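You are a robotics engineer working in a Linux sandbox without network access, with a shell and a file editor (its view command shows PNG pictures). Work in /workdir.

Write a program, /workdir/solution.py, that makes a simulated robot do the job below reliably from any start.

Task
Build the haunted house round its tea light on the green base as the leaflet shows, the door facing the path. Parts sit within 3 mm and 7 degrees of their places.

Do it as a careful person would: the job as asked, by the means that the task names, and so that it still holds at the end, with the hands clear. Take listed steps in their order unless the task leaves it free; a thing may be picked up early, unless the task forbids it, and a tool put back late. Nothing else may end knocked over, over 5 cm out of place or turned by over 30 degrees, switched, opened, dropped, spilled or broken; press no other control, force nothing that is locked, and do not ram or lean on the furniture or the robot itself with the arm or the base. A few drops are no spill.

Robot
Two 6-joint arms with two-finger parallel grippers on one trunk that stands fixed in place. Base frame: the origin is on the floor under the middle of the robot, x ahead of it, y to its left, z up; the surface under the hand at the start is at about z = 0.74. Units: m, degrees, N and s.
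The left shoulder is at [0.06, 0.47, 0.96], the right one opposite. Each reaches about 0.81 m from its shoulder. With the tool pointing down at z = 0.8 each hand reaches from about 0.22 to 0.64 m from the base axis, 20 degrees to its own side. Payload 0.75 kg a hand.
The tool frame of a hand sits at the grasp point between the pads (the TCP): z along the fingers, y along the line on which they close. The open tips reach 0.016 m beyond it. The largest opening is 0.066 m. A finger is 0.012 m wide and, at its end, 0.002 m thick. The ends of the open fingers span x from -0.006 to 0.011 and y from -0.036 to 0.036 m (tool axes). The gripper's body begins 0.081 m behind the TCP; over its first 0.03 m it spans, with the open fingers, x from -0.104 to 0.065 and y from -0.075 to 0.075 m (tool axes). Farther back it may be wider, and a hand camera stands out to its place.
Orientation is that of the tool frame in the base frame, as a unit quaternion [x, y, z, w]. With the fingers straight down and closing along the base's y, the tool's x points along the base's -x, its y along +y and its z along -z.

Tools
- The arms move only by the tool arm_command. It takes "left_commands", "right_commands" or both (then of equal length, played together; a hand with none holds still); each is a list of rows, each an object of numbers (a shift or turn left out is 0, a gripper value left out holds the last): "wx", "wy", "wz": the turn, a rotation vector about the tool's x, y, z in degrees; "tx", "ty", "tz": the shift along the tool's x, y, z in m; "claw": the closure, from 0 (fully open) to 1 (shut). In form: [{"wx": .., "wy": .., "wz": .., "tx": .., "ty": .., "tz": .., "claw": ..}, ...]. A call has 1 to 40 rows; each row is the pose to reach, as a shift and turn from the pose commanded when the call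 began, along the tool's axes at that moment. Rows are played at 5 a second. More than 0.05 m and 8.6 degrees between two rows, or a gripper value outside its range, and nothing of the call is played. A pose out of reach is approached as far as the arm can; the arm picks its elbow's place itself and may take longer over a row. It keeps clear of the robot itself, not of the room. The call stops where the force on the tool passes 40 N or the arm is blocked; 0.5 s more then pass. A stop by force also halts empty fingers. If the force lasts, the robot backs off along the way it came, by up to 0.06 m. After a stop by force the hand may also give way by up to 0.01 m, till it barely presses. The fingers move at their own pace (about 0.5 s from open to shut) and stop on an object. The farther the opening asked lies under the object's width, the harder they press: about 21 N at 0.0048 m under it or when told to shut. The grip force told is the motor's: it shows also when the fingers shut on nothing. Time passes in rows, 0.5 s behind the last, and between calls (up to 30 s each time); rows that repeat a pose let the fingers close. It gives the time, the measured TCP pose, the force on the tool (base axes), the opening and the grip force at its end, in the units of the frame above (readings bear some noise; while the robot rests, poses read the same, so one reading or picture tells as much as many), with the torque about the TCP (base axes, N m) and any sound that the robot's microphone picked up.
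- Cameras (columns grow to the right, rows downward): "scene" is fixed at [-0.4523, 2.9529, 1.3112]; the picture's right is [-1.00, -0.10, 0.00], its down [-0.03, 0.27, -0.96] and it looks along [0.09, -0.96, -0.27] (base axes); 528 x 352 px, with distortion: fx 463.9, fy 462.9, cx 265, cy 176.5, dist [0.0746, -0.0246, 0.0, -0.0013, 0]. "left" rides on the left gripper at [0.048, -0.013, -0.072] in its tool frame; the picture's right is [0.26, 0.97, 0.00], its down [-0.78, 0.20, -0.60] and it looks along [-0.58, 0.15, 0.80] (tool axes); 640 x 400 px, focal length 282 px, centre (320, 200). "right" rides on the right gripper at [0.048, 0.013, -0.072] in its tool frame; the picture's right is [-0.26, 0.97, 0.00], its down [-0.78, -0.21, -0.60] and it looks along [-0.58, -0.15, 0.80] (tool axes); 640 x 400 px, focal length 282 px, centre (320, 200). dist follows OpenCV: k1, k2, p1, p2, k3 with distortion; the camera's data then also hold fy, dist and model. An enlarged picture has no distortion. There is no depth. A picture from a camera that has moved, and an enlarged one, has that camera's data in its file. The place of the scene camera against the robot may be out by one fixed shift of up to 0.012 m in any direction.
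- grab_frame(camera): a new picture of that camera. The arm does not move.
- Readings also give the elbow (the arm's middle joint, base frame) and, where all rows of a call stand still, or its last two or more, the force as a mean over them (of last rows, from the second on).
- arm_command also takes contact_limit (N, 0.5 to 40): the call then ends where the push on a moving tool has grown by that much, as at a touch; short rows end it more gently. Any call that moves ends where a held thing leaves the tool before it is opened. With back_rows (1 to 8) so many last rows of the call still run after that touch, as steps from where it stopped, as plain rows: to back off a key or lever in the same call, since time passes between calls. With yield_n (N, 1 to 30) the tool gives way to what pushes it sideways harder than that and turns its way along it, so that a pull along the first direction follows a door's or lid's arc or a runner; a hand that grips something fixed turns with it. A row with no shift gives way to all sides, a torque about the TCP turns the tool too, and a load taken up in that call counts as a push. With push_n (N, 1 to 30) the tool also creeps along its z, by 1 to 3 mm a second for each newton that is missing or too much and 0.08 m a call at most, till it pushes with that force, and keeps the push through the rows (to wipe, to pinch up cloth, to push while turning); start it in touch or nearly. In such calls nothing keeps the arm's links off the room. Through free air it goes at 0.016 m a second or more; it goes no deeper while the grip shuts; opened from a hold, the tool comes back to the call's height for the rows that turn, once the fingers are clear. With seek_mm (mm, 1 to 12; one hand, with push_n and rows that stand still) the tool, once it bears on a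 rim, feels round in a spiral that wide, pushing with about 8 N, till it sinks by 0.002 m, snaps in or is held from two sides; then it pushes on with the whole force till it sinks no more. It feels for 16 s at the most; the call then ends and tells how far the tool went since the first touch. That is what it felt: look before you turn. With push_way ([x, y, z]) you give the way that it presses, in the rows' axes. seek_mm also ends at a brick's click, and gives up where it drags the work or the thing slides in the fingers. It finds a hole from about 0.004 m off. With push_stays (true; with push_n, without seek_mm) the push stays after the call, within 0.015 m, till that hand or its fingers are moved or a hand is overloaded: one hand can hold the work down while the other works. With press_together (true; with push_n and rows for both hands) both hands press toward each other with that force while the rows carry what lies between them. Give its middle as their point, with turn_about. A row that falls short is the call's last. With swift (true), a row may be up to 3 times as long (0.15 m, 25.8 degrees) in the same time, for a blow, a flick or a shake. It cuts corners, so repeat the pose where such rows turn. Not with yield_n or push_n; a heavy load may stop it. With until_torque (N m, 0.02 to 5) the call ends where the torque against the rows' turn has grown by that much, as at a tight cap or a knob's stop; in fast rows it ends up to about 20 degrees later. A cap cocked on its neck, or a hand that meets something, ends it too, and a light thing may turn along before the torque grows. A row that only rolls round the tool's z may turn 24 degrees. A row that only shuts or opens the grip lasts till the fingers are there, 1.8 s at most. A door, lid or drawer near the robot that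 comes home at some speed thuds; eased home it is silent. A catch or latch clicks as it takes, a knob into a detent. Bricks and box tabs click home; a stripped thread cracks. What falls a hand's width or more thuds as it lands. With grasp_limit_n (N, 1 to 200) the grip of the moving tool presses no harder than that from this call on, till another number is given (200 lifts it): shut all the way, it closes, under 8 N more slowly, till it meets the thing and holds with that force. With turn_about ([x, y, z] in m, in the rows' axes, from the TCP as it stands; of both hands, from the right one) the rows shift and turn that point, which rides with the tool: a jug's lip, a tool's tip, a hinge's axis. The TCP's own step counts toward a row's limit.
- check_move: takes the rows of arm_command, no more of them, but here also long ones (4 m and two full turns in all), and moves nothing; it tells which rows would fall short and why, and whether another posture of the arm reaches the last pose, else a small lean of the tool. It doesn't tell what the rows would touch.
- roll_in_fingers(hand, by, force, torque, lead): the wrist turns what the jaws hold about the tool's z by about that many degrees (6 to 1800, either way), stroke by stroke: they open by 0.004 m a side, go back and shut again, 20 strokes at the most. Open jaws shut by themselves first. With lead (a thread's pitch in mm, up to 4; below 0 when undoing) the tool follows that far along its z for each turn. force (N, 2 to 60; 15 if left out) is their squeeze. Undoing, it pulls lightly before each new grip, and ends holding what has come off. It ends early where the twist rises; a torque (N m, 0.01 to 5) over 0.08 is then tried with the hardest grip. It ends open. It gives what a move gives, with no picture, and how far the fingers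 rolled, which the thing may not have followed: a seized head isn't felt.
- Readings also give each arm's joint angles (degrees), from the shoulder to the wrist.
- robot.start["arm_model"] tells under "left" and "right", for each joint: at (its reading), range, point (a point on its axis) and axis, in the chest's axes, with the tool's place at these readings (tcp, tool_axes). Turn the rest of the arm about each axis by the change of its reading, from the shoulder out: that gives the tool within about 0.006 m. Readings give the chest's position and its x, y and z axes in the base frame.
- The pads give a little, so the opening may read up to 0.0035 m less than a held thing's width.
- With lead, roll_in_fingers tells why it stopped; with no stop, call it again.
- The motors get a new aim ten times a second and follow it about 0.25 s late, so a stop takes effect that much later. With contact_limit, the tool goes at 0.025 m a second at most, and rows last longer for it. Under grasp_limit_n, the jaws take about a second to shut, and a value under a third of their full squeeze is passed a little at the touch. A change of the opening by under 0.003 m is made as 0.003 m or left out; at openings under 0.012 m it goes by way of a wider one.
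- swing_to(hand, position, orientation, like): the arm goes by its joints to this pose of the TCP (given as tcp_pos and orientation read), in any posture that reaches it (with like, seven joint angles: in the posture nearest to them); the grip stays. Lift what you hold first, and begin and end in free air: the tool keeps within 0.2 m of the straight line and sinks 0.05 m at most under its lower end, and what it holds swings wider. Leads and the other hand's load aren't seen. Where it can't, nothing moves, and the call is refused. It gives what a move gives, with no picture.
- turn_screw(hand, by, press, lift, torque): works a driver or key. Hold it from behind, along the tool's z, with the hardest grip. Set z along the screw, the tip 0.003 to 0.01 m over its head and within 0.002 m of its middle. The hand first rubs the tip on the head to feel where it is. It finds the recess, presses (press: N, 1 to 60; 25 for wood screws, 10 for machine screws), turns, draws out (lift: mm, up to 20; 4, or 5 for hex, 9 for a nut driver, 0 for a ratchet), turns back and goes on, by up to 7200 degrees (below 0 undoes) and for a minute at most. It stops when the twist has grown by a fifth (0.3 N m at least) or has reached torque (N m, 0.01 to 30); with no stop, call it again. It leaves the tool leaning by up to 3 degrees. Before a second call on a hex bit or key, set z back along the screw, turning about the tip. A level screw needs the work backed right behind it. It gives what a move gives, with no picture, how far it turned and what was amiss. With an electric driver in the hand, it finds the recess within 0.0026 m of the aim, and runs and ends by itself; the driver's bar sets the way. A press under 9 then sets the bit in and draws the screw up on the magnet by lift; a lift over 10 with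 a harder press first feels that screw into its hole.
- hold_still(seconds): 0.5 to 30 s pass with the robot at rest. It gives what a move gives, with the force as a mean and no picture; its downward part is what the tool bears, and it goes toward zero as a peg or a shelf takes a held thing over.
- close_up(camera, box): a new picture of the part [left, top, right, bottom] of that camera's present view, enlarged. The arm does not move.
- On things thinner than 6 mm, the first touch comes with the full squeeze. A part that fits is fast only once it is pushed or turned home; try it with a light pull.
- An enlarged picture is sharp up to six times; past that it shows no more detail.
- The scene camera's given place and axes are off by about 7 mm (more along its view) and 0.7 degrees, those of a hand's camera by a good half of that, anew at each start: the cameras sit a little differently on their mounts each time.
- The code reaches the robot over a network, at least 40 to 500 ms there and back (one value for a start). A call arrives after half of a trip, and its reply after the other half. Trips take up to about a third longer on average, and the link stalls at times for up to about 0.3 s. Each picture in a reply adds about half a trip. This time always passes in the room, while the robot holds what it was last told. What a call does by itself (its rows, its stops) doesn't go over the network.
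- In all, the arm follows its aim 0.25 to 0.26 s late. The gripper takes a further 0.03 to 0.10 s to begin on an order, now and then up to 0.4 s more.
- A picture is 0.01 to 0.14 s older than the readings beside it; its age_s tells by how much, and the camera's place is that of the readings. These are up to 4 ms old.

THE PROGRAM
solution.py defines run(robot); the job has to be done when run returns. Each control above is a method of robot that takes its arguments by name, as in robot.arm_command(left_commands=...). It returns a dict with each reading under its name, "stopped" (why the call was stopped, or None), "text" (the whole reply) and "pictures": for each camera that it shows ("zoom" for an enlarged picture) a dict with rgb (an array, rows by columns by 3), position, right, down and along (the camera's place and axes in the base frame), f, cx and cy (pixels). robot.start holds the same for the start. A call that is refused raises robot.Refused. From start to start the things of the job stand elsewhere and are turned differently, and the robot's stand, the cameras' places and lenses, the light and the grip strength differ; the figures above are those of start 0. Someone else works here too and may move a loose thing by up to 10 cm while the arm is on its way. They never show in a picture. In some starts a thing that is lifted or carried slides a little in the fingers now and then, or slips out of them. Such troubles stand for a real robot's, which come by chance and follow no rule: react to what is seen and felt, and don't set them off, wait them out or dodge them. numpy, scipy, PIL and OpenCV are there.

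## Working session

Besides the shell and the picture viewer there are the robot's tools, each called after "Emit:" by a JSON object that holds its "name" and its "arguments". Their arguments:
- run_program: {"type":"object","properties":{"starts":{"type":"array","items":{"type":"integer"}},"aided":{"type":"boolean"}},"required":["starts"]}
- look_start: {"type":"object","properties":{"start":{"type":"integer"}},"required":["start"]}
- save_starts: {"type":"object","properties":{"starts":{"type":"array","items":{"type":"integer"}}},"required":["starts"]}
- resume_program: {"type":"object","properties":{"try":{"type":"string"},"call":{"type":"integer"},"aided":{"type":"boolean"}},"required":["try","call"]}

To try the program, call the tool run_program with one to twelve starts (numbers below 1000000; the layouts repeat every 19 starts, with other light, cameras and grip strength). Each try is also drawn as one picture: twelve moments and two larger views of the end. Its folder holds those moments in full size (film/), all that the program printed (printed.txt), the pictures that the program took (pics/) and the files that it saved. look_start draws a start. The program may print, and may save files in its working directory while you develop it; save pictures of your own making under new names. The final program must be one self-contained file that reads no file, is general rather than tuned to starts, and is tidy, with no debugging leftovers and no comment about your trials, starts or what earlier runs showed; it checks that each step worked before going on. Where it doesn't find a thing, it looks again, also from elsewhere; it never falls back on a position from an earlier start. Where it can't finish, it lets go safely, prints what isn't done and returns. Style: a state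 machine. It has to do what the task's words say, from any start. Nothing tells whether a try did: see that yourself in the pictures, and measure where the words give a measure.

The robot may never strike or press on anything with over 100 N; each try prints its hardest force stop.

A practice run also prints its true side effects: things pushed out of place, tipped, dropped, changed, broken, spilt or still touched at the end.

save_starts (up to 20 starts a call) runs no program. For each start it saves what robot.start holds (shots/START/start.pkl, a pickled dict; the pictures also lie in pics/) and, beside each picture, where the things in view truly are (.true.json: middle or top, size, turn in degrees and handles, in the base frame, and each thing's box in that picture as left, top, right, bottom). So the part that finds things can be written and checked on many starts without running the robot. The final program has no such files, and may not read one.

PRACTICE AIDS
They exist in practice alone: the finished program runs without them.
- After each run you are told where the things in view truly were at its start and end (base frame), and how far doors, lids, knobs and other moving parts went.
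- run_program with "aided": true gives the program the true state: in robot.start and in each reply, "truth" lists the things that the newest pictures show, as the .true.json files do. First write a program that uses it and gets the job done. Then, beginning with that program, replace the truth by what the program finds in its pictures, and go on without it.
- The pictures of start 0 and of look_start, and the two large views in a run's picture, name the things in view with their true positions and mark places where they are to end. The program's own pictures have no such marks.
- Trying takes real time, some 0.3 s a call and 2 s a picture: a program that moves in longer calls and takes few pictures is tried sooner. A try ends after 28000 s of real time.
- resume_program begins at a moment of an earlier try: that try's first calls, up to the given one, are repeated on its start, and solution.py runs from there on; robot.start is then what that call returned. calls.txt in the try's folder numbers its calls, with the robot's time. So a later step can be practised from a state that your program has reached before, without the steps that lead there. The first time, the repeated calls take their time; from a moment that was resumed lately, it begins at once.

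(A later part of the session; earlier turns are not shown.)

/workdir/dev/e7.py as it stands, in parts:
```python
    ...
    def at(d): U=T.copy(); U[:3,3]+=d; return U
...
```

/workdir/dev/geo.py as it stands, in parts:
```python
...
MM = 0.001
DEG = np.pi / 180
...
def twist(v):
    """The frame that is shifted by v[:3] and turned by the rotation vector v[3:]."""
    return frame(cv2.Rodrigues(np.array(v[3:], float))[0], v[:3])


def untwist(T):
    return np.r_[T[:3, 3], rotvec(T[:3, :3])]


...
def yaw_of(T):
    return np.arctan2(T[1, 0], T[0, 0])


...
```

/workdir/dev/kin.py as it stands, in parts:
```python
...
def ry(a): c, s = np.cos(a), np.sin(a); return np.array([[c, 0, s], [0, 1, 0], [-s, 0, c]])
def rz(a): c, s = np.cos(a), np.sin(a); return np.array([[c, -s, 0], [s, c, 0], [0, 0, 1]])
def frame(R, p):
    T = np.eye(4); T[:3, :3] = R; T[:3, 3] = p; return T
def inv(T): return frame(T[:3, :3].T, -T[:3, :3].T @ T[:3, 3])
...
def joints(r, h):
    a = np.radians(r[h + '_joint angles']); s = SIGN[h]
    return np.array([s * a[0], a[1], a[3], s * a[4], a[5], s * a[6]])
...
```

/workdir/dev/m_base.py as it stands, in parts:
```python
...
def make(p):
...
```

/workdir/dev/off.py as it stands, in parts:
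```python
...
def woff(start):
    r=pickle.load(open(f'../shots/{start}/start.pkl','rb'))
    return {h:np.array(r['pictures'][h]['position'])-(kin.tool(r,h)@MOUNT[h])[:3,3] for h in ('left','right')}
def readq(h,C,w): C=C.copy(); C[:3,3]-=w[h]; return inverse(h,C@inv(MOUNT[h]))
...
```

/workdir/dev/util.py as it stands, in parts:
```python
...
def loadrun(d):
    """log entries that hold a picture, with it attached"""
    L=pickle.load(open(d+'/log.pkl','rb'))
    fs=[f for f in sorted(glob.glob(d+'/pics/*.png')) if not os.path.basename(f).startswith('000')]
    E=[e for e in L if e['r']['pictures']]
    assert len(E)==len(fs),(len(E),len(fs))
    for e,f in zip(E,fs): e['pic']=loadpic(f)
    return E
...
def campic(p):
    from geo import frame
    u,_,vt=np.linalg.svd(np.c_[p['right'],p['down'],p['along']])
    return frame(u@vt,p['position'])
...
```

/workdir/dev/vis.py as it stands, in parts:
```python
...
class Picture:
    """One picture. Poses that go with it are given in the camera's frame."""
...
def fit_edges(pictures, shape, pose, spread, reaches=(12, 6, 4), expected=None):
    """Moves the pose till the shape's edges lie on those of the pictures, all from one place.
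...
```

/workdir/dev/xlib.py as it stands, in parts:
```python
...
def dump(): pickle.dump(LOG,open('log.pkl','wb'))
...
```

View /workdir/pics/a.png

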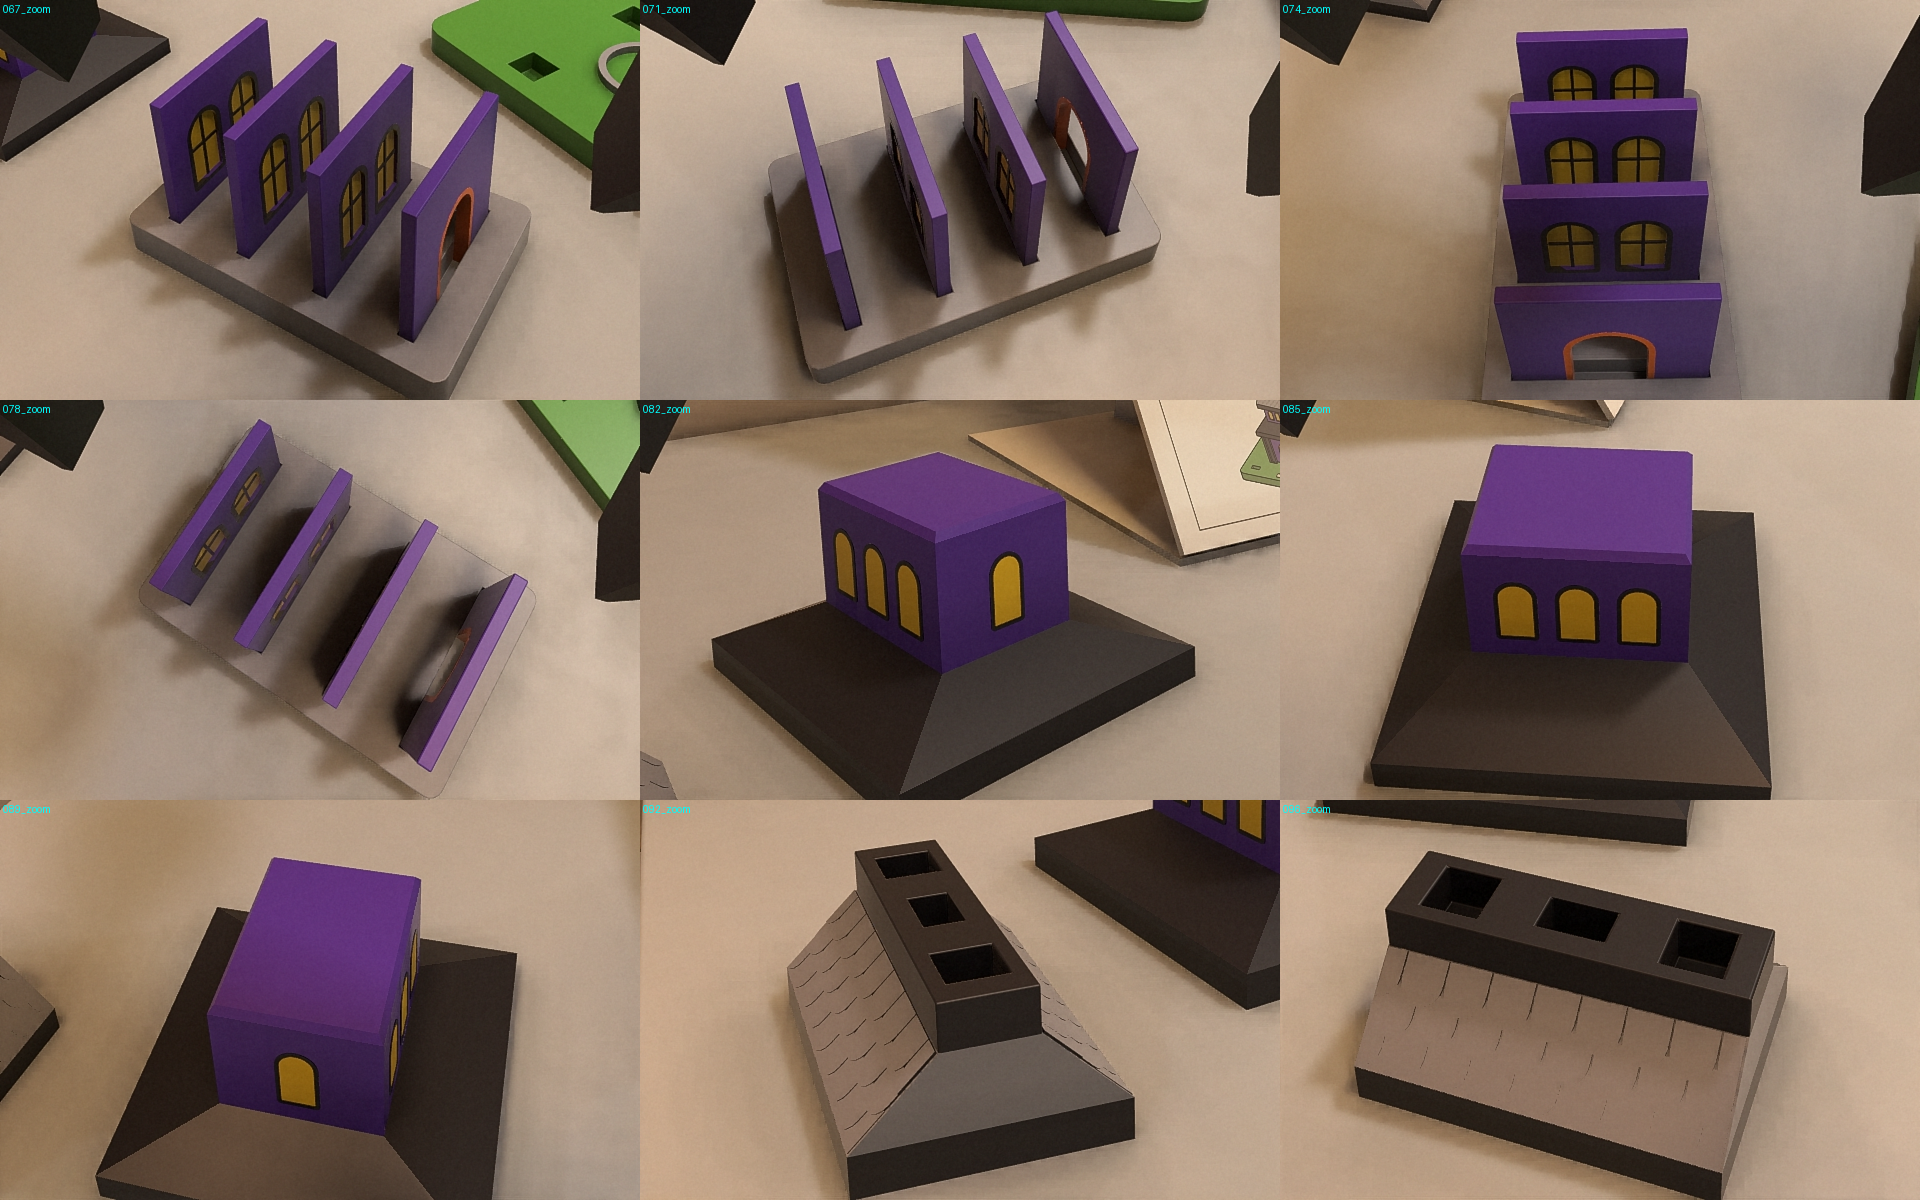

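View /workdir/pics/b.png

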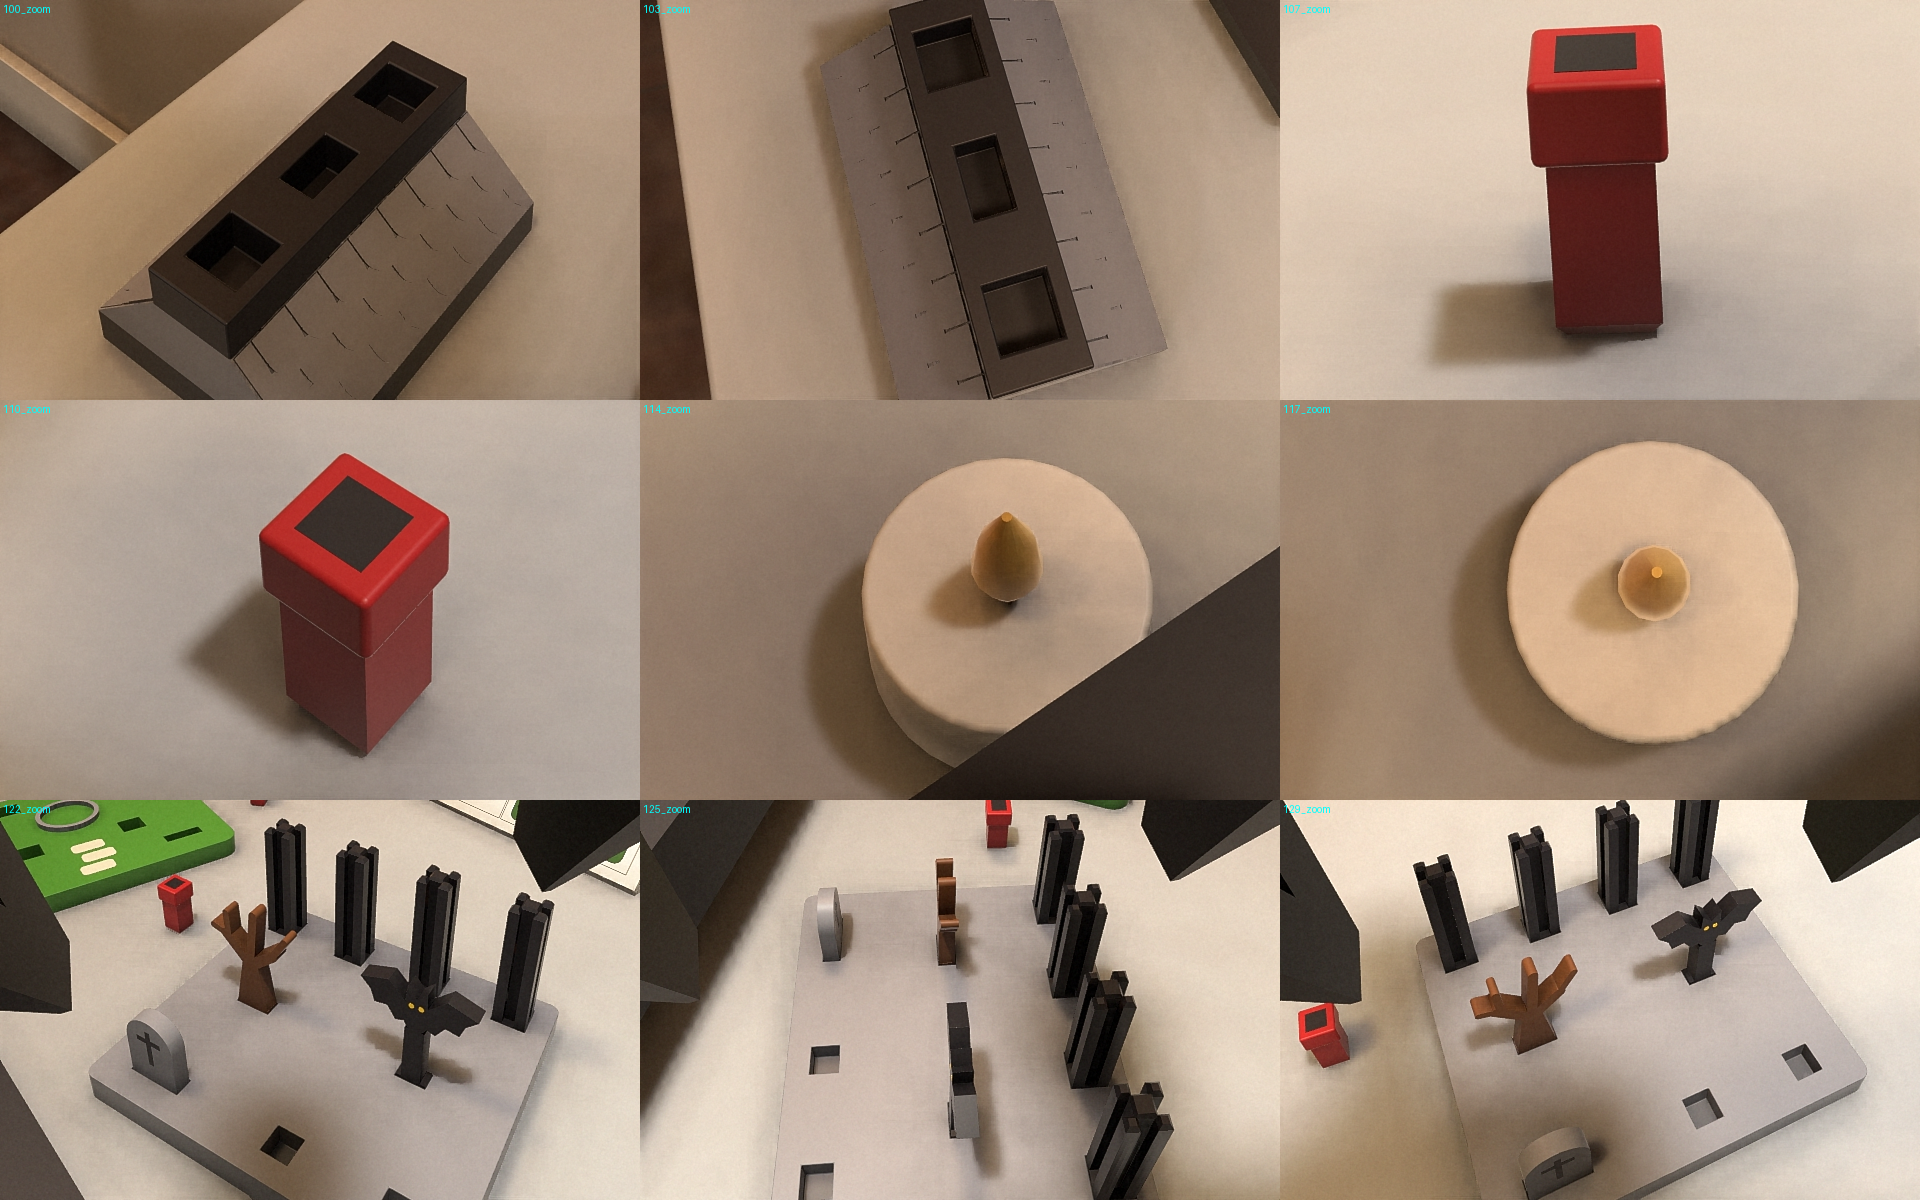

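View /workdir/pics/c.png

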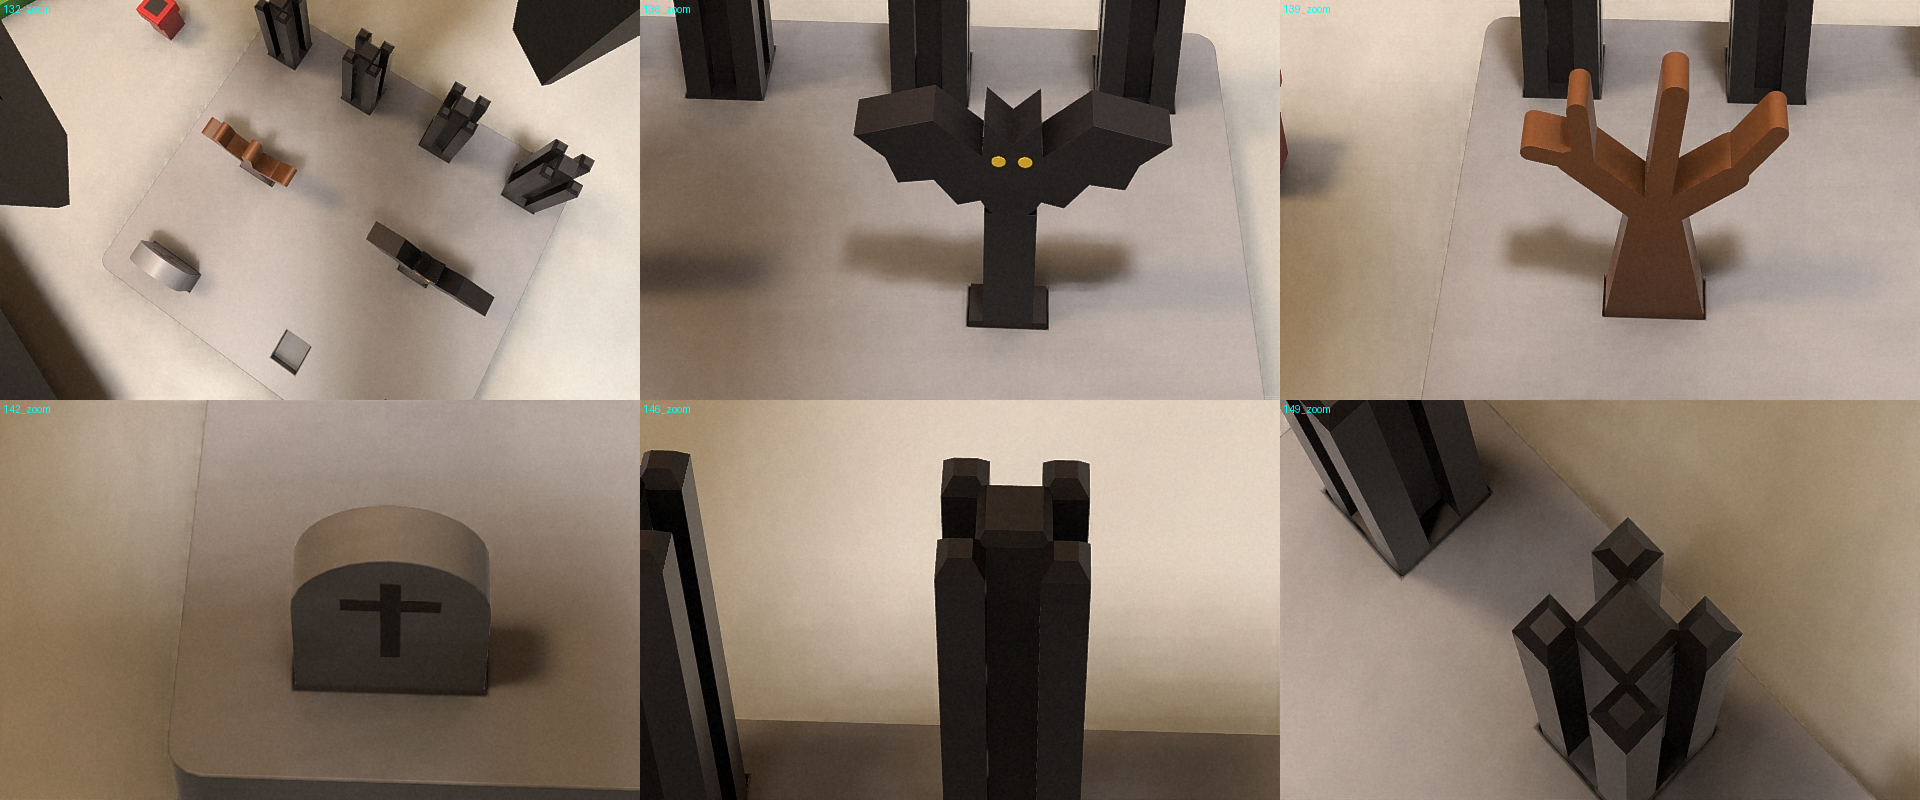

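```bash
cd /workdir/dev; python - <<'E'
import pickle,numpy as np
np.set_printoptions(precision=5,suppress=True,linewidth=200)
X=pickle.load(open('X9.pkl','rb')); print(X)
L=pickle.load(open('../runs/013_start0/log.pkl','rb'))
print(L[5]['r'])
L=pickle.load(open('../runs/010_start5/log.pkl','rb'))
for e in L:
    if e['r'].get('stopped'): print(e['r']['text']); break
r=pickle.load(open('../shots/9/start.pkl','rb'))
print(r.keys()); print({k:v for k,v in r['pictures']['left'].items() if k!='rgb'})
E
cat e7.py; python - <<'E'
import json
for c in ('left','right'):
    for t in json.load(open(f'/workdir/shots/9/pics/000_{c}.true.json'))['things']: print(c,t['name'],t['centre'],t['yaw'],t['size'])
E
```

```text
{'left': array([-0.00572,  0.00085,  0.00211,  0.01799,  0.00623,  0.04765, -0.00013,  0.00216, -0.00146, -0.00181,  0.00613,  0.00024,  0.00444,  0.00101,  0.00049, -0.00028,  0.00053, -0.00569]), 'right': array([-0.00522,  0.00298, -0.00844,  0.01065, -0.01333, -0.04968, -0.00212, -0.00305,  0.00271, -0.00581,  0.0007 , -0.00049, -0.00742,  0.00229, -0.00037,  0.00042,  0.00181, -0.00534])}
{'stopped': None, 'text': "time_s: 8.1\nleft_tcp_pos: [0.3297, 0.101, 0.8776]\nleft_orientation: [0.423, 0.906, 0.003, -0.004]\nleft_contact_force: [0.7, -2.1, 1.7]\nleft_ft_torque: [0.12, 0.05, 0.0]\nleft_width: 0.066\nleft_grip_force: 0.0\nleft_joint angles: [53.9, 26.3, 0.0, 88.4, -0.1, 65.9, 3.7]\nleft_elbow: [0.17, 0.32, 1.2029]\nright_tcp_pos: [0.3494, -0.4498, 0.9922]\nright_orientation: [0.001, 1.0, -0.001, -0.014]\nright_contact_force: [2.4, 0.1, -0.6]\nright_ft_torque: [-0.03, 0.04, -0.04]\nright_width: 0.066\nright_grip_force: 0.1\nright_joint angles: [3.9, -10.3, 0.0, 114.6, 0.0, 77.4, 4.0]\nright_elbow: [0.0651, -0.47, 1.2658]\nleft joints allow a turn about the tool's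 z of: [180.0, -170.0]\nchest position: [-0.0, -0.0, 0.96]\nchest axes: [[1.0, 0.0, 0.0], [0.0, 1.0, 0.0], [0.0, 0.0, 1.0]]", 'time_s': 8.1, 'left_tcp_pos': [0.3297, 0.101, 0.8776], 'left_orientation': [0.423, 0.906, 0.003, -0.004], 'left_contact_force': [0.7, -2.1, 1.7], 'left_ft_torque': [0.12, 0.05, 0.0], 'left_width': 0.066, 'left_grip_force': 0.0, 'left_joint angles': [53.9, 26.3, 0.0, 88.4, -0.1, 65.9, 3.7], 'left_elbow': [0.17, 0.32, 1.2029], 'right_tcp_pos': [0.3494, -0.4498, 0.9922], 'right_orientation': [0.001, 1.0, -0.001, -0.014], 'right_contact_force': [2.4, 0.1, -0.6], 'right_ft_torque': [-0.03, 0.04, -0.04], 'right_width': 0.066, 'right_grip_force': 0.1, 'right_joint angles': [3.9, -10.3, 0.0, 114.6, 0.0, 77.4, 4.0], 'right_elbow': [0.0651, -0.47, 1.2658], "left joints allow a turn about the tool's z of": [180.0, -170.0], 'chest position': [-0.0, -0.0, 0.96], 'chest axes': [[1.0, 0.0, 0.0], [0.0, 1.0, 0.0], [0.0, 0.0, 1.0]], 'pictures': {}}
dict_keys(['stopped', 'text', 'time_s', 'left_tcp_pos', 'left_orientation', 'left_contact_force', 'left_ft_torque', 'left_width', 'left_grip_force', 'left_joint angles', 'left_elbow', 'right_tcp_pos', 'right_orientation', 'right_contact_force', 'right_ft_torque', 'right_width', 'right_grip_force', 'right_joint angles', 'right_elbow', 'chest position', 'chest axes', 'pictures', 'arm_model'])
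{'position': array([0.2887, 0.0987, 1.1081]), 'right': array([-0.2548,  0.9669,  0.0114]), 'down': array([0.7789, 0.1982, 0.5951]), 'along': array([ 0.5731,  0.1604, -0.8037]), 'f': 281.8, 'cx': 320.0, 'cy': 200.0, 'age_s': 0.023}
def run(robot):
    v={0.3472:0,0.274:1,0.3398:2}[robot.start['left_tcp_pos'][0]]
    h='left'
    a=XArm(robot,h); XArm(robot,'right').swing(pose([0.35,-0.45,1.0],0))
    P=[[0.33,0.1,0.88],[0.42,0.0,0.90],[0.36,0.05,0.95]][v]
    ang=[(-50,0,0),(-30,30,0),(-55,15,90)][v]
    T=pose(P,*ang); 
    def at(d): U=T.copy(); U[:3,3]+=d; return U
    a.swing(at([0,0,0.03]))
    for step in (0.005,0.002,0.001):
        for k in range(6):
            a.go(at([0,0,0.025]),hold=0,tag='up'); a.go(T,hold=0,step=step,tag='down%g'%step)
    rng=np.random.default_rng(0)
    for mode in range(3):
      for rep in range(3):
        a.go(at([0,0,0.04]),hold=0,tag='up'); a.go(at([0,0,0.012]),hold=0,step=0.004,tag='start')
        goal=np.r_[rng.normal(0,0.001,2),0.012]; b=np.zeros(3)
        for k in range(7):
            err=tool(a.r,h)[:3,3]-at(goal)[:3,3]; b[:2]-=0.8*err[:2]
            if mode: goal[2]-=0.001
            a.go(at(goal*[0,0,1]+b),hold=0,step=0.0005 if mode==2 else 0.04,tag='fb%d'%mode); LOG[-1]['goal']=at(goal)
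    dump()
left graveyard base [0.306, 0.062, 0.749] -9.0 [0.19, 0.15, 0.018]
left window wall [0.393, 0.256, 0.776] -73.0 [0.063, 0.005, 0.064]
left window wall [0.362, 0.247, 0.776] -73.0 [0.063, 0.005, 0.064]
left window wall [0.332, 0.238, 0.776] -73.0 [0.063, 0.005, 0.064]
left door wall [0.301, 0.228, 0.776] -73.0 [0.063, 0.005, 0.064]
left grooved corner post [0.348, -0.129, 0.782] -74.0 [0.016, 0.016, 0.076]
left grooved corner post [0.36, -0.171, 0.782] -74.0 [0.016, 0.016, 0.076]
left grooved corner post [0.372, -0.213, 0.782] -74.0 [0.016, 0.016, 0.076]
left grooved corner post [0.384, -0.256, 0.782] -74.0 [0.016, 0.016, 0.076]
left upper storey [0.536, 0.28, 0.768] -168.0 [0.1, 0.1, 0.056]
left slate roof [0.476, 0.389, 0.758] 2.0 [0.078, 0.056, 0.036]
left chimney [0.445, 0.025, 0.756] -144.0 [0.015, 0.015, 0.032]
left roof bat [0.322, -0.247, 0.775] -74.0 [0.052, 0.008, 0.062]
left dead tree [0.298, -0.165, 0.778] -74.0 [0.044, 0.008, 0.068]
left post holder [0.31, -0.208, 0.747] -74.0 [0.17, 0.15, 0.014]
left wall holder [0.347, 0.242, 0.747] -73.0 [0.082, 0.13, 0.014]
right graveyard base [0.306, 0.062, 0.749] -9.0 [0.19, 0.15, 0.018]
right window wall [0.393, 0.256, 0.776] -73.0 [0.063, 0.005, 0.064]
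right window wall [0.362, 0.247, 0.776] -73.0 [0.063, 0.005, 0.064]
right window wall [0.332, 0.238, 0.776] -73.0 [0.063, 0.005, 0.064]
right door wall [0.301, 0.228, 0.776] -73.0 [0.063, 0.005, 0.064]
right grooved corner post [0.348, -0.129, 0.782] -74.0 [0.016, 0.016, 0.076]
right grooved corner post [0.36, -0.171, 0.782] -74.0 [0.016, 0.016, 0.076]
right grooved corner post [0.372, -0.213, 0.782] -74.0 [0.016, 0.016, 0.076]
right grooved corner post [0.384, -0.256, 0.782] -74.0 [0.016, 0.016, 0.076]
right upper storey [0.536, 0.28, 0.768] -168.0 [0.1, 0.1, 0.056]
right slate roof [0.476, 0.389, 0.758] 2.0 [0.078, 0.056, 0.036]
right chimney [0.445, 0.025, 0.756] -144.0 [0.015, 0.015, 0.032]
right roof bat [0.322, -0.247, 0.775] -74.0 [0.052, 0.008, 0.062]
right dead tree [0.298, -0.165, 0.778] -74.0 [0.044, 0.008, 0.068]
right post holder [0.31, -0.208, 0.747] -74.0 [0.17, 0.15, 0.014]
right wall holder [0.347, 0.242, 0.747] -73.0 [0.082, 0.13, 0.014]
```

```bash
cd /workdir/dev; cat > arm0.py <<'E'
from vis import *
#---
# ---------------------------------------------------------------- the arms' geometry

UPPER, UPPER_BEND, FORE, HAND = 0.3059, 11.22 * DEG, 0.3, 0.2
SHOULDER = {'left': np.array([0.06, 0.47, 0.96]), 'right': np.array([0.06, -0.47, 0.96])}
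MOUNT = {'left': twist(np.r_[0.0483, -0.0129, -0.07245, np.array([-31.16, -23.97, 72.44]) * DEG]),
         'right': twist(np.r_[0.0483, 0.0129, -0.07245, np.array([-25.67, -33.42, 100.85]) * DEG])}
DOWN = np.diag([-1.0, 1.0, -1.0])


def links(side, q):
    """The tool's frame, and a point on each joint's axis and its direction."""
    turned = rz(q[0])
    fore = turned @ ry(q[1] + q[2])
    rolled = fore @ rz(q[3])
    R = rolled @ ry(q[4]) @ rz(q[5])
    shoulder = SHOULDER[side]
    elbow = shoulder + turned @ ry(q[1] + UPPER_BEND)[:, 2] * UPPER
    wrist = elbow + fore[:, 2] * FORE
    return (frame(R, wrist + HAND * R[:, 2]), np.array([shoulder, shoulder, elbow, wrist, wrist, wrist]),
            np.array([turned[:, 2], turned[:, 1], turned[:, 1], fore[:, 2], rolled[:, 1], R[:, 2]]))


def forward(side, q):
    """The tool's frame for the six joint angles, each counted right-handed."""
    return links(side, q)[0]


def motion(at, points, axes):
    """The twists, in the frame `at`, of unit turns about these axes: one column each."""
    R = at[:3, :3]
    return np.c_[np.cross(axes, at[:3, 3] - points) @ R, axes @ R].T


def inverse(side, T):
    """The joint angles for a tool frame, elbow up and wrist unflipped; None if out of reach."""
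    w = T[:3, 3] - HAND * T[:3, 2] - SHOULDER[side]
    c = (w @ w - UPPER ** 2 - FORE ** 2) / (2 * UPPER * FORE)
    if abs(c) > 1:
        return None
    bend = np.arccos(c)
    lift = np.arctan2(np.hypot(w[0], w[1]), w[2]) - np.arctan2(FORE * np.sin(bend), UPPER + FORE * c)
    q = [np.arctan2(w[1], w[0]), lift - UPPER_BEND, bend + UPPER_BEND]
    M = (rz(q[0]) @ ry(q[1] + q[2])).T @ T[:3, :3]
    return np.array(q + [np.arctan2(M[1, 2], M[0, 2]), np.arccos(np.clip(M[2, 2], -1, 1)),
                         np.arctan2(M[2, 1], -M[2, 0])])


def sharpen(side, q, T):
    """Joint angles near q that give the tool frame T, which is read more finely than they are."""
    tool, points, axes = links(side, q)
    scale = np.r_[1, 1, 1, [0.1] * 3]
    J = motion(tool, points, axes) * scale[:, None]
    return q + np.linalg.solve(J.T @ J + 1e-5 * np.eye(6), J.T @ (untwist(inv(tool) @ T) * scale))
E
cat > t_cal.py <<'E'
from off import *
for s in range(19):
    r=pickle.load(open(f'../shots/{s}/start.pkl','rb'))
    print(s,*[ (np.round(woff(s)[h]/MM,1), np.round(untwist(inv(kin.tool(r,h)@MOUNT[h])@campic(r['pictures'][h]))[3:]/DEG,2), r['pictures'][h]['f'],r['pictures'][h]['cx'],r['pictures'][h]['cy'],np.round(untwist(inv(forward(h,kin.joints(r,h)))@kin.tool(r,h))[:3]/MM,1)) for h in ('left','right')])
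E
python t_cal.py | sed 's/array//g'
```

```text
0 (([-0.9, -0.2, -0. ]), ([-0.11, -0.  ,  0.04]), 281.8, 320.0, 200.0, ([-0.6,  0.2, -0.7])) (([-0.7,  0.4,  1. ]), ([-0.03, -0.03, -0.06]), 281.8, 320.0, 200.0, ([-0.1, -0.4, -0.6]))
1 (([ 0.4,  1. , -0.4]), ([-0.03,  0.04, -0.02]), 281.8, 320.0, 200.0, ([ 0.1, -0.3, -0.7])) (([-0.5,  0.6,  0.2]), ([-0.01, -0.01, -0.05]), 281.8, 320.0, 200.0, ([0.2, 0.1, 0.6]))
2 (([ 0.5,  0.9, -0.3]), ([-0.03,  0.  ,  0.09]), 281.8, 320.0, 200.0, ([ 0.3, -0.2,  0.2])) (([0.8, 0.2, 1.6]), ([ 0.06, -0.01, -0.07]), 281.8, 320.0, 200.0, ([-0.1,  0.2, -0. ]))
3 (([-0.5,  0.9, -0.1]), ([0.02, 0.13, 0.02]), 281.8, 320.0, 200.0, ([-0.2, -0.1, -0.1])) (([0.2, 0.9, 1.5]), ([ 0.08,  0.08, -0.15]), 281.8, 320.0, 200.0, ([ 0. , -0.1, -0.1]))
4 (([ 0.8,  0.9, -0.3]), ([ 0.04, -0.07, -0.07]), 281.8, 320.0, 200.0, ([ 0. , -0.4, -0.4])) (([ 0.6, -0.1,  1.4]), ([ 0.02, -0.03, -0.13]), 281.8, 320.0, 200.0, ([-0.3, -0.3, -0.1]))
5 (([-0.3,  1.3, -0. ]), ([-0.07,  0.05,  0.01]), 281.8, 320.0, 200.0, ([-0.2, -0.2, -0.3])) (([0.3, 0.7, 1.4]), ([-0.02,  0.15, -0.  ]), 281.8, 320.0, 200.0, ([-0.2, -0.3,  0.1]))
6 (([-0.5, -0.8, -0. ]), ([-0.09,  0.08,  0.08]), 281.8, 320.0, 200.0, ([-0.2, -0.1, -0.6])) (([-0.7, -0.5,  1.2]), ([0.05, 0.04, 0.06]), 281.8, 320.0, 200.0, ([-0.3, -0.1, -0.1]))
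7 (([-0. ,  0.9, -0.2]), ([ 0.01, -0.04, -0.06]), 281.8, 320.0, 200.0, ([-0.1,  0.1, -0.5])) (([-0. ,  0.6,  1. ]), ([-0.1 , -0.05,  0.04]), 281.8, 320.0, 200.0, ([-0.1,  0.2, -0.6]))
8 (([-0.2,  1.5, -0.1]), ([ 0.03, -0.06,  0.08]), 281.8, 320.0, 200.0, ([ 0.5, -0.4, -0.5])) (([0.2, 1. , 1.7]), ([ 0.1 , -0.08,  0.  ]), 281.8, 320.0, 200.0, ([-0.1,  0.3, -0.5]))
9 (([ 0.3,  0.6, -0.2]), ([-0.1 ,  0.12,  0.03]), 281.8, 320.0, 200.0, ([-0.2,  0.1,  0.1])) (([0.5, 0.1, 0.7]), ([0.01, 0.15, 0.09]), 281.8, 320.0, 200.0, ([-0.3, -0.4, -0.4]))
10 (([-0.7, -0.1,  0.1]), ([ 0.16,  0.01, -0.15]), 281.8, 320.0, 200.0, ([ 0.3, -0.1,  0.1])) (([-0.9,  0.3,  1.5]), ([ 0.08, -0.  , -0.14]), 281.8, 320.0, 200.0, ([-0.1, -0. , -0.5]))
11 (([-0.8, -0.2, -0.1]), ([-0.02,  0.02,  0.02]), 281.8, 320.0, 200.0, ([0.2, 0.2, 0.2])) (([-0.6,  0.4,  1.2]), ([ 0.02,  0.01, -0.02]), 281.8, 320.0, 200.0, ([ 0.3,  0.2, -0.4]))
12 (([-0.1,  1.2,  0. ]), ([ 0.05,  0.02, -0.01]), 281.8, 320.0, 200.0, ([ 0. , -0. , -0.1])) (([0.3, 1. , 1.6]), ([ 0.02,  0.08, -0.07]), 281.8, 320.0, 200.0, ([-0.2,  0. , -0. ]))
13 (([-0.4,  0.7, -0.2]), ([-0.02, -0.03,  0.08]), 281.8, 320.0, 200.0, ([ 0.2, -0.4, -0.4])) (([-1.1,  0.9,  0.2]), ([-0.05,  0.04,  0.04]), 281.8, 320.0, 200.0, ([-0.3, -0.4, -0.3]))
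14 (([-0.6,  0.5, -0. ]), ([0.04, 0.02, 0.02]), 281.8, 320.0, 200.0, ([-0.3, -0.1,  0.2])) (([-0.1,  0.8,  1.1]), ([-0.14, -0.04, -0.06]), 281.8, 320.0, 200.0, ([ 0. ,  0.1, -0.2]))
15 (([-0.3,  1.3,  0.2]), ([ 0.02,  0.04, -0.08]), 281.8, 320.0, 200.0, ([-0.1, -0. , -0.6])) (([0.3, 1.1, 1.5]), ([-0.04,  0.04, -0.07]), 281.8, 320.0, 200.0, ([-0.2, -0.5,  0.2]))
16 (([-0.3, -0.7, -0.3]), ([ 0.02, -0.02,  0.01]), 281.8, 320.0, 200.0, ([-0.3,  0.1,  0. ])) (([-0.8, -0.5,  1.3]), ([ 0.02, -0.03, -0.03]), 281.8, 320.0, 200.0, ([0. , 0.1, 0.3]))
17 (([-1. ,  0.3, -0.3]), ([ 0.02, -0.09, -0.03]), 281.8, 320.0, 200.0, ([-0.1, -0.3, -0.1])) (([-0.6,  0.4,  1.2]), ([ 0.04, -0.04, -0.11]), 281.8, 320.0, 200.0, ([-0.3, -0.1, -0.8]))
18 (([-0.7,  1.1, -0.3]), ([-0.04, -0.04, -0.03]), 281.8, 320.0, 200.0, ([-0.5,  0. ,  0.1])) (([-0.7,  1.3,  1.1]), ([-0.06, -0.02,  0.04]), 281.8, 320.0, 200.0, ([ 0.2,  0.1, -0.1]))
```

```bash
cd /workdir/dev; cat > cal.py <<'E'
from arm0 import *
#---
# ---------------------------------------------------------------- calibration

class Calibration:
    """Each arm's joint offsets and the error of its camera's mount, found from views of the base."""

    SPREAD = np.r_[np.array([0.5, 0.5, 0.5, 1.2, 1.2, 3.5]) * DEG, [3 * MM] * 3, [0.4 * DEG] * 3]
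    JITTER = np.diag(np.square([0.15 * MM] * 3 + [0.04 * DEG] * 3))
    FIRST = {'left': 0, 'right': 12}

    def __init__(self):
        self.errors = np.zeros(24)
        self.places = []                        # of the base, one for each time it lay still
        self.views = []                         # (side, joints, fit, index of the place)

    def offsets(self, side):
        return self.errors[self.FIRST[side]:][:6]

    def mount(self, side):
        return twist(self.errors[self.FIRST[side]:][6:12]) @ MOUNT[side]

    def terms(self, side, q, fit, place):
        """How far a view disagrees, the derivatives of that and its weights."""
        tool, points, axes = links(side, q + self.offsets(side))
        seen = tool @ self.mount(side) @ fit.pose
        J = np.c_[motion(seen, points, axes), adjoint(inv(seen) @ tool), -np.eye(6)[:, [0, 1, 5]]]
        lever = adjoint(inv(fit.pose))
        return untwist(inv(place) @ seen), J, np.linalg.inv(fit.cov + lever @ self.JITTER @ lever.T)

    def solve(self):
        """Fits all views together and returns the misfit of each."""
        for _ in range(5):
            prior = np.r_[np.tile(self.SPREAD, 2) ** -2.0, np.ones(3 * len(self.places))]
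            H = np.diag(prior)
            g = prior * np.r_[self.errors, np.zeros(3 * len(self.places))]
            misfits = []
            for side, q, fit, k in self.views:
                e, J, W = self.terms(side, q, fit, self.places[k])
                misfits.append(e @ W @ e)
                used = np.r_[self.FIRST[side] + np.arange(12), 24 + 3 * k + np.arange(3)]
                H[np.ix_(used, used)] += J.T @ W @ J
                g[used] += J.T @ W @ e
            step = -np.linalg.solve(H, g)
            self.errors = self.errors + step[:24]
            self.places = [T @ frame(rz(a), (x, y, 0)) for T, (x, y, a) in zip(self.places, step[24:].reshape(-1, 3))]
        self.cov = np.linalg.inv(H)
        return np.array(misfits)
E
cat >> geo.py <<'E'

def adjoint(T):
    """Turns a twist in T's own frame into one in the frame that T is given in."""
    R = T[:3, :3]
    return np.block([[R, np.cross(T[:3, 3], R.T).T], [np.zeros((3, 3)), R]])

E
cat > t_cal.py <<'E'
from off import *
from cal import *
import m_base
E=loadrun('../runs/011_start9'); D=pickle.load(open('cal9.pkl','rb')); w=woff(9)
par=dict(r=12,th=14,sock=17,px=36,py=36,hy=20,ro=22.5,ri=19.3,ry=20,rh=4,sw=22,sd=11,sr=3,sh=0.4,x1=0,x2=3,x3=-2,y1=-30,y2=-45,y3=-60,tw=19,td=9,tx=-66,ty=-50,gw=27,gd=9,gx=62,gy=-50)
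sh=m_base.make(par); V=[]
for e,d in zip(E,D):
    F=fit_edges([Picture(e['pic'])],sh,d[4],np.r_[[10*MM]*3,[4*DEG]*3],(6,4))
    V.append((d[0],readq(d[0],d[3],w),F,0))
def go(V):
    c=Calibration(); c.places=[frame(rz(-9*DEG),[0.306,0.062,0.74])]; c.views=V
    m=c.solve(); sd=np.sqrt(np.diag(c.cov)); U=np.r_[[DEG]*6,[MM]*3,[DEG]*3]
    print(m.round(0)); print(c.errors[:12]/U,'\n',sd[:12]/U,'\n',c.errors[12:]/U,'\n',sd[12:24]/U,'\n',c.places[0][:3,3]/MM,yaw_of(c.places[0])/DEG); return c
c=go(V); pickle.dump(c.errors,open('err9.pkl','wb')); print(c.errors.round(5).tolist())
print(np.sqrt(np.diag(V[0][2].cov))/np.r_[[MM]*3,[DEG]*3])
go(V[::3])
E
python t_cal.py
```

```text
[1. 4. 1. 4. 1. 5. 1. 1. 2. 2. 3. 1. 3. 2. 2. 3. 2. 1. 3. 5. 3. 2. 4. 1. 2. 2. 0. 3. 5. 0. 1. 2. 1. 1. 2. 2. 1. 3. 2. 1. 2. 4. 1. 2.]
[-0.06  0.03  0.08  1.    0.39  2.62 -0.13  2.09 -1.51 -0.11  0.33  0.03] 
 [0.03 0.04 0.05 0.02 0.03 0.4  0.06 0.07 0.17 0.02 0.02 0.4 ] 
 [ 0.23  0.19 -0.46  0.65 -0.8  -2.7  -2.17 -3.01  3.02 -0.36  0.05 -0.04] 
 [0.02 0.04 0.05 0.02 0.03 0.4  0.07 0.07 0.19 0.02 0.02 0.4 ] 
 [305.81  63.36 740.  ] -8.306683126135121
[-0.00107, 0.00057, 0.00142, 0.01744, 0.00688, 0.04579, -0.00013, 0.00209, -0.00151, -0.00193, 0.00583, 0.0006, 0.00404, 0.00339, -0.00798, 0.01142, -0.01399, -0.04717, -0.00217, -0.00301, 0.00302, -0.00627, 0.00091, -0.00062]
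[0.05 0.05 0.14 0.13 0.12 0.04]
[1. 2. 0. 1. 3. 3. 2. 2. 2. 2. 0. 1. 1. 0. 1.]
[-0.07  0.02  0.1   1.    0.38  2.71 -0.16  2.17 -1.5  -0.12  0.32  0.04] 
 [0.05 0.06 0.07 0.03 0.04 0.41 0.12 0.15 0.29 0.04 0.03 0.4 ] 
 [ 0.25  0.22 -0.43  0.66 -0.84 -2.6  -2.2  -2.99  2.75 -0.35  0.02 -0.03] 
 [0.04 0.08 0.09 0.03 0.06 0.42 0.15 0.16 0.49 0.04 0.05 0.4 ] 
 [305.66  63.39 740.  ] -8.40396621655286
```

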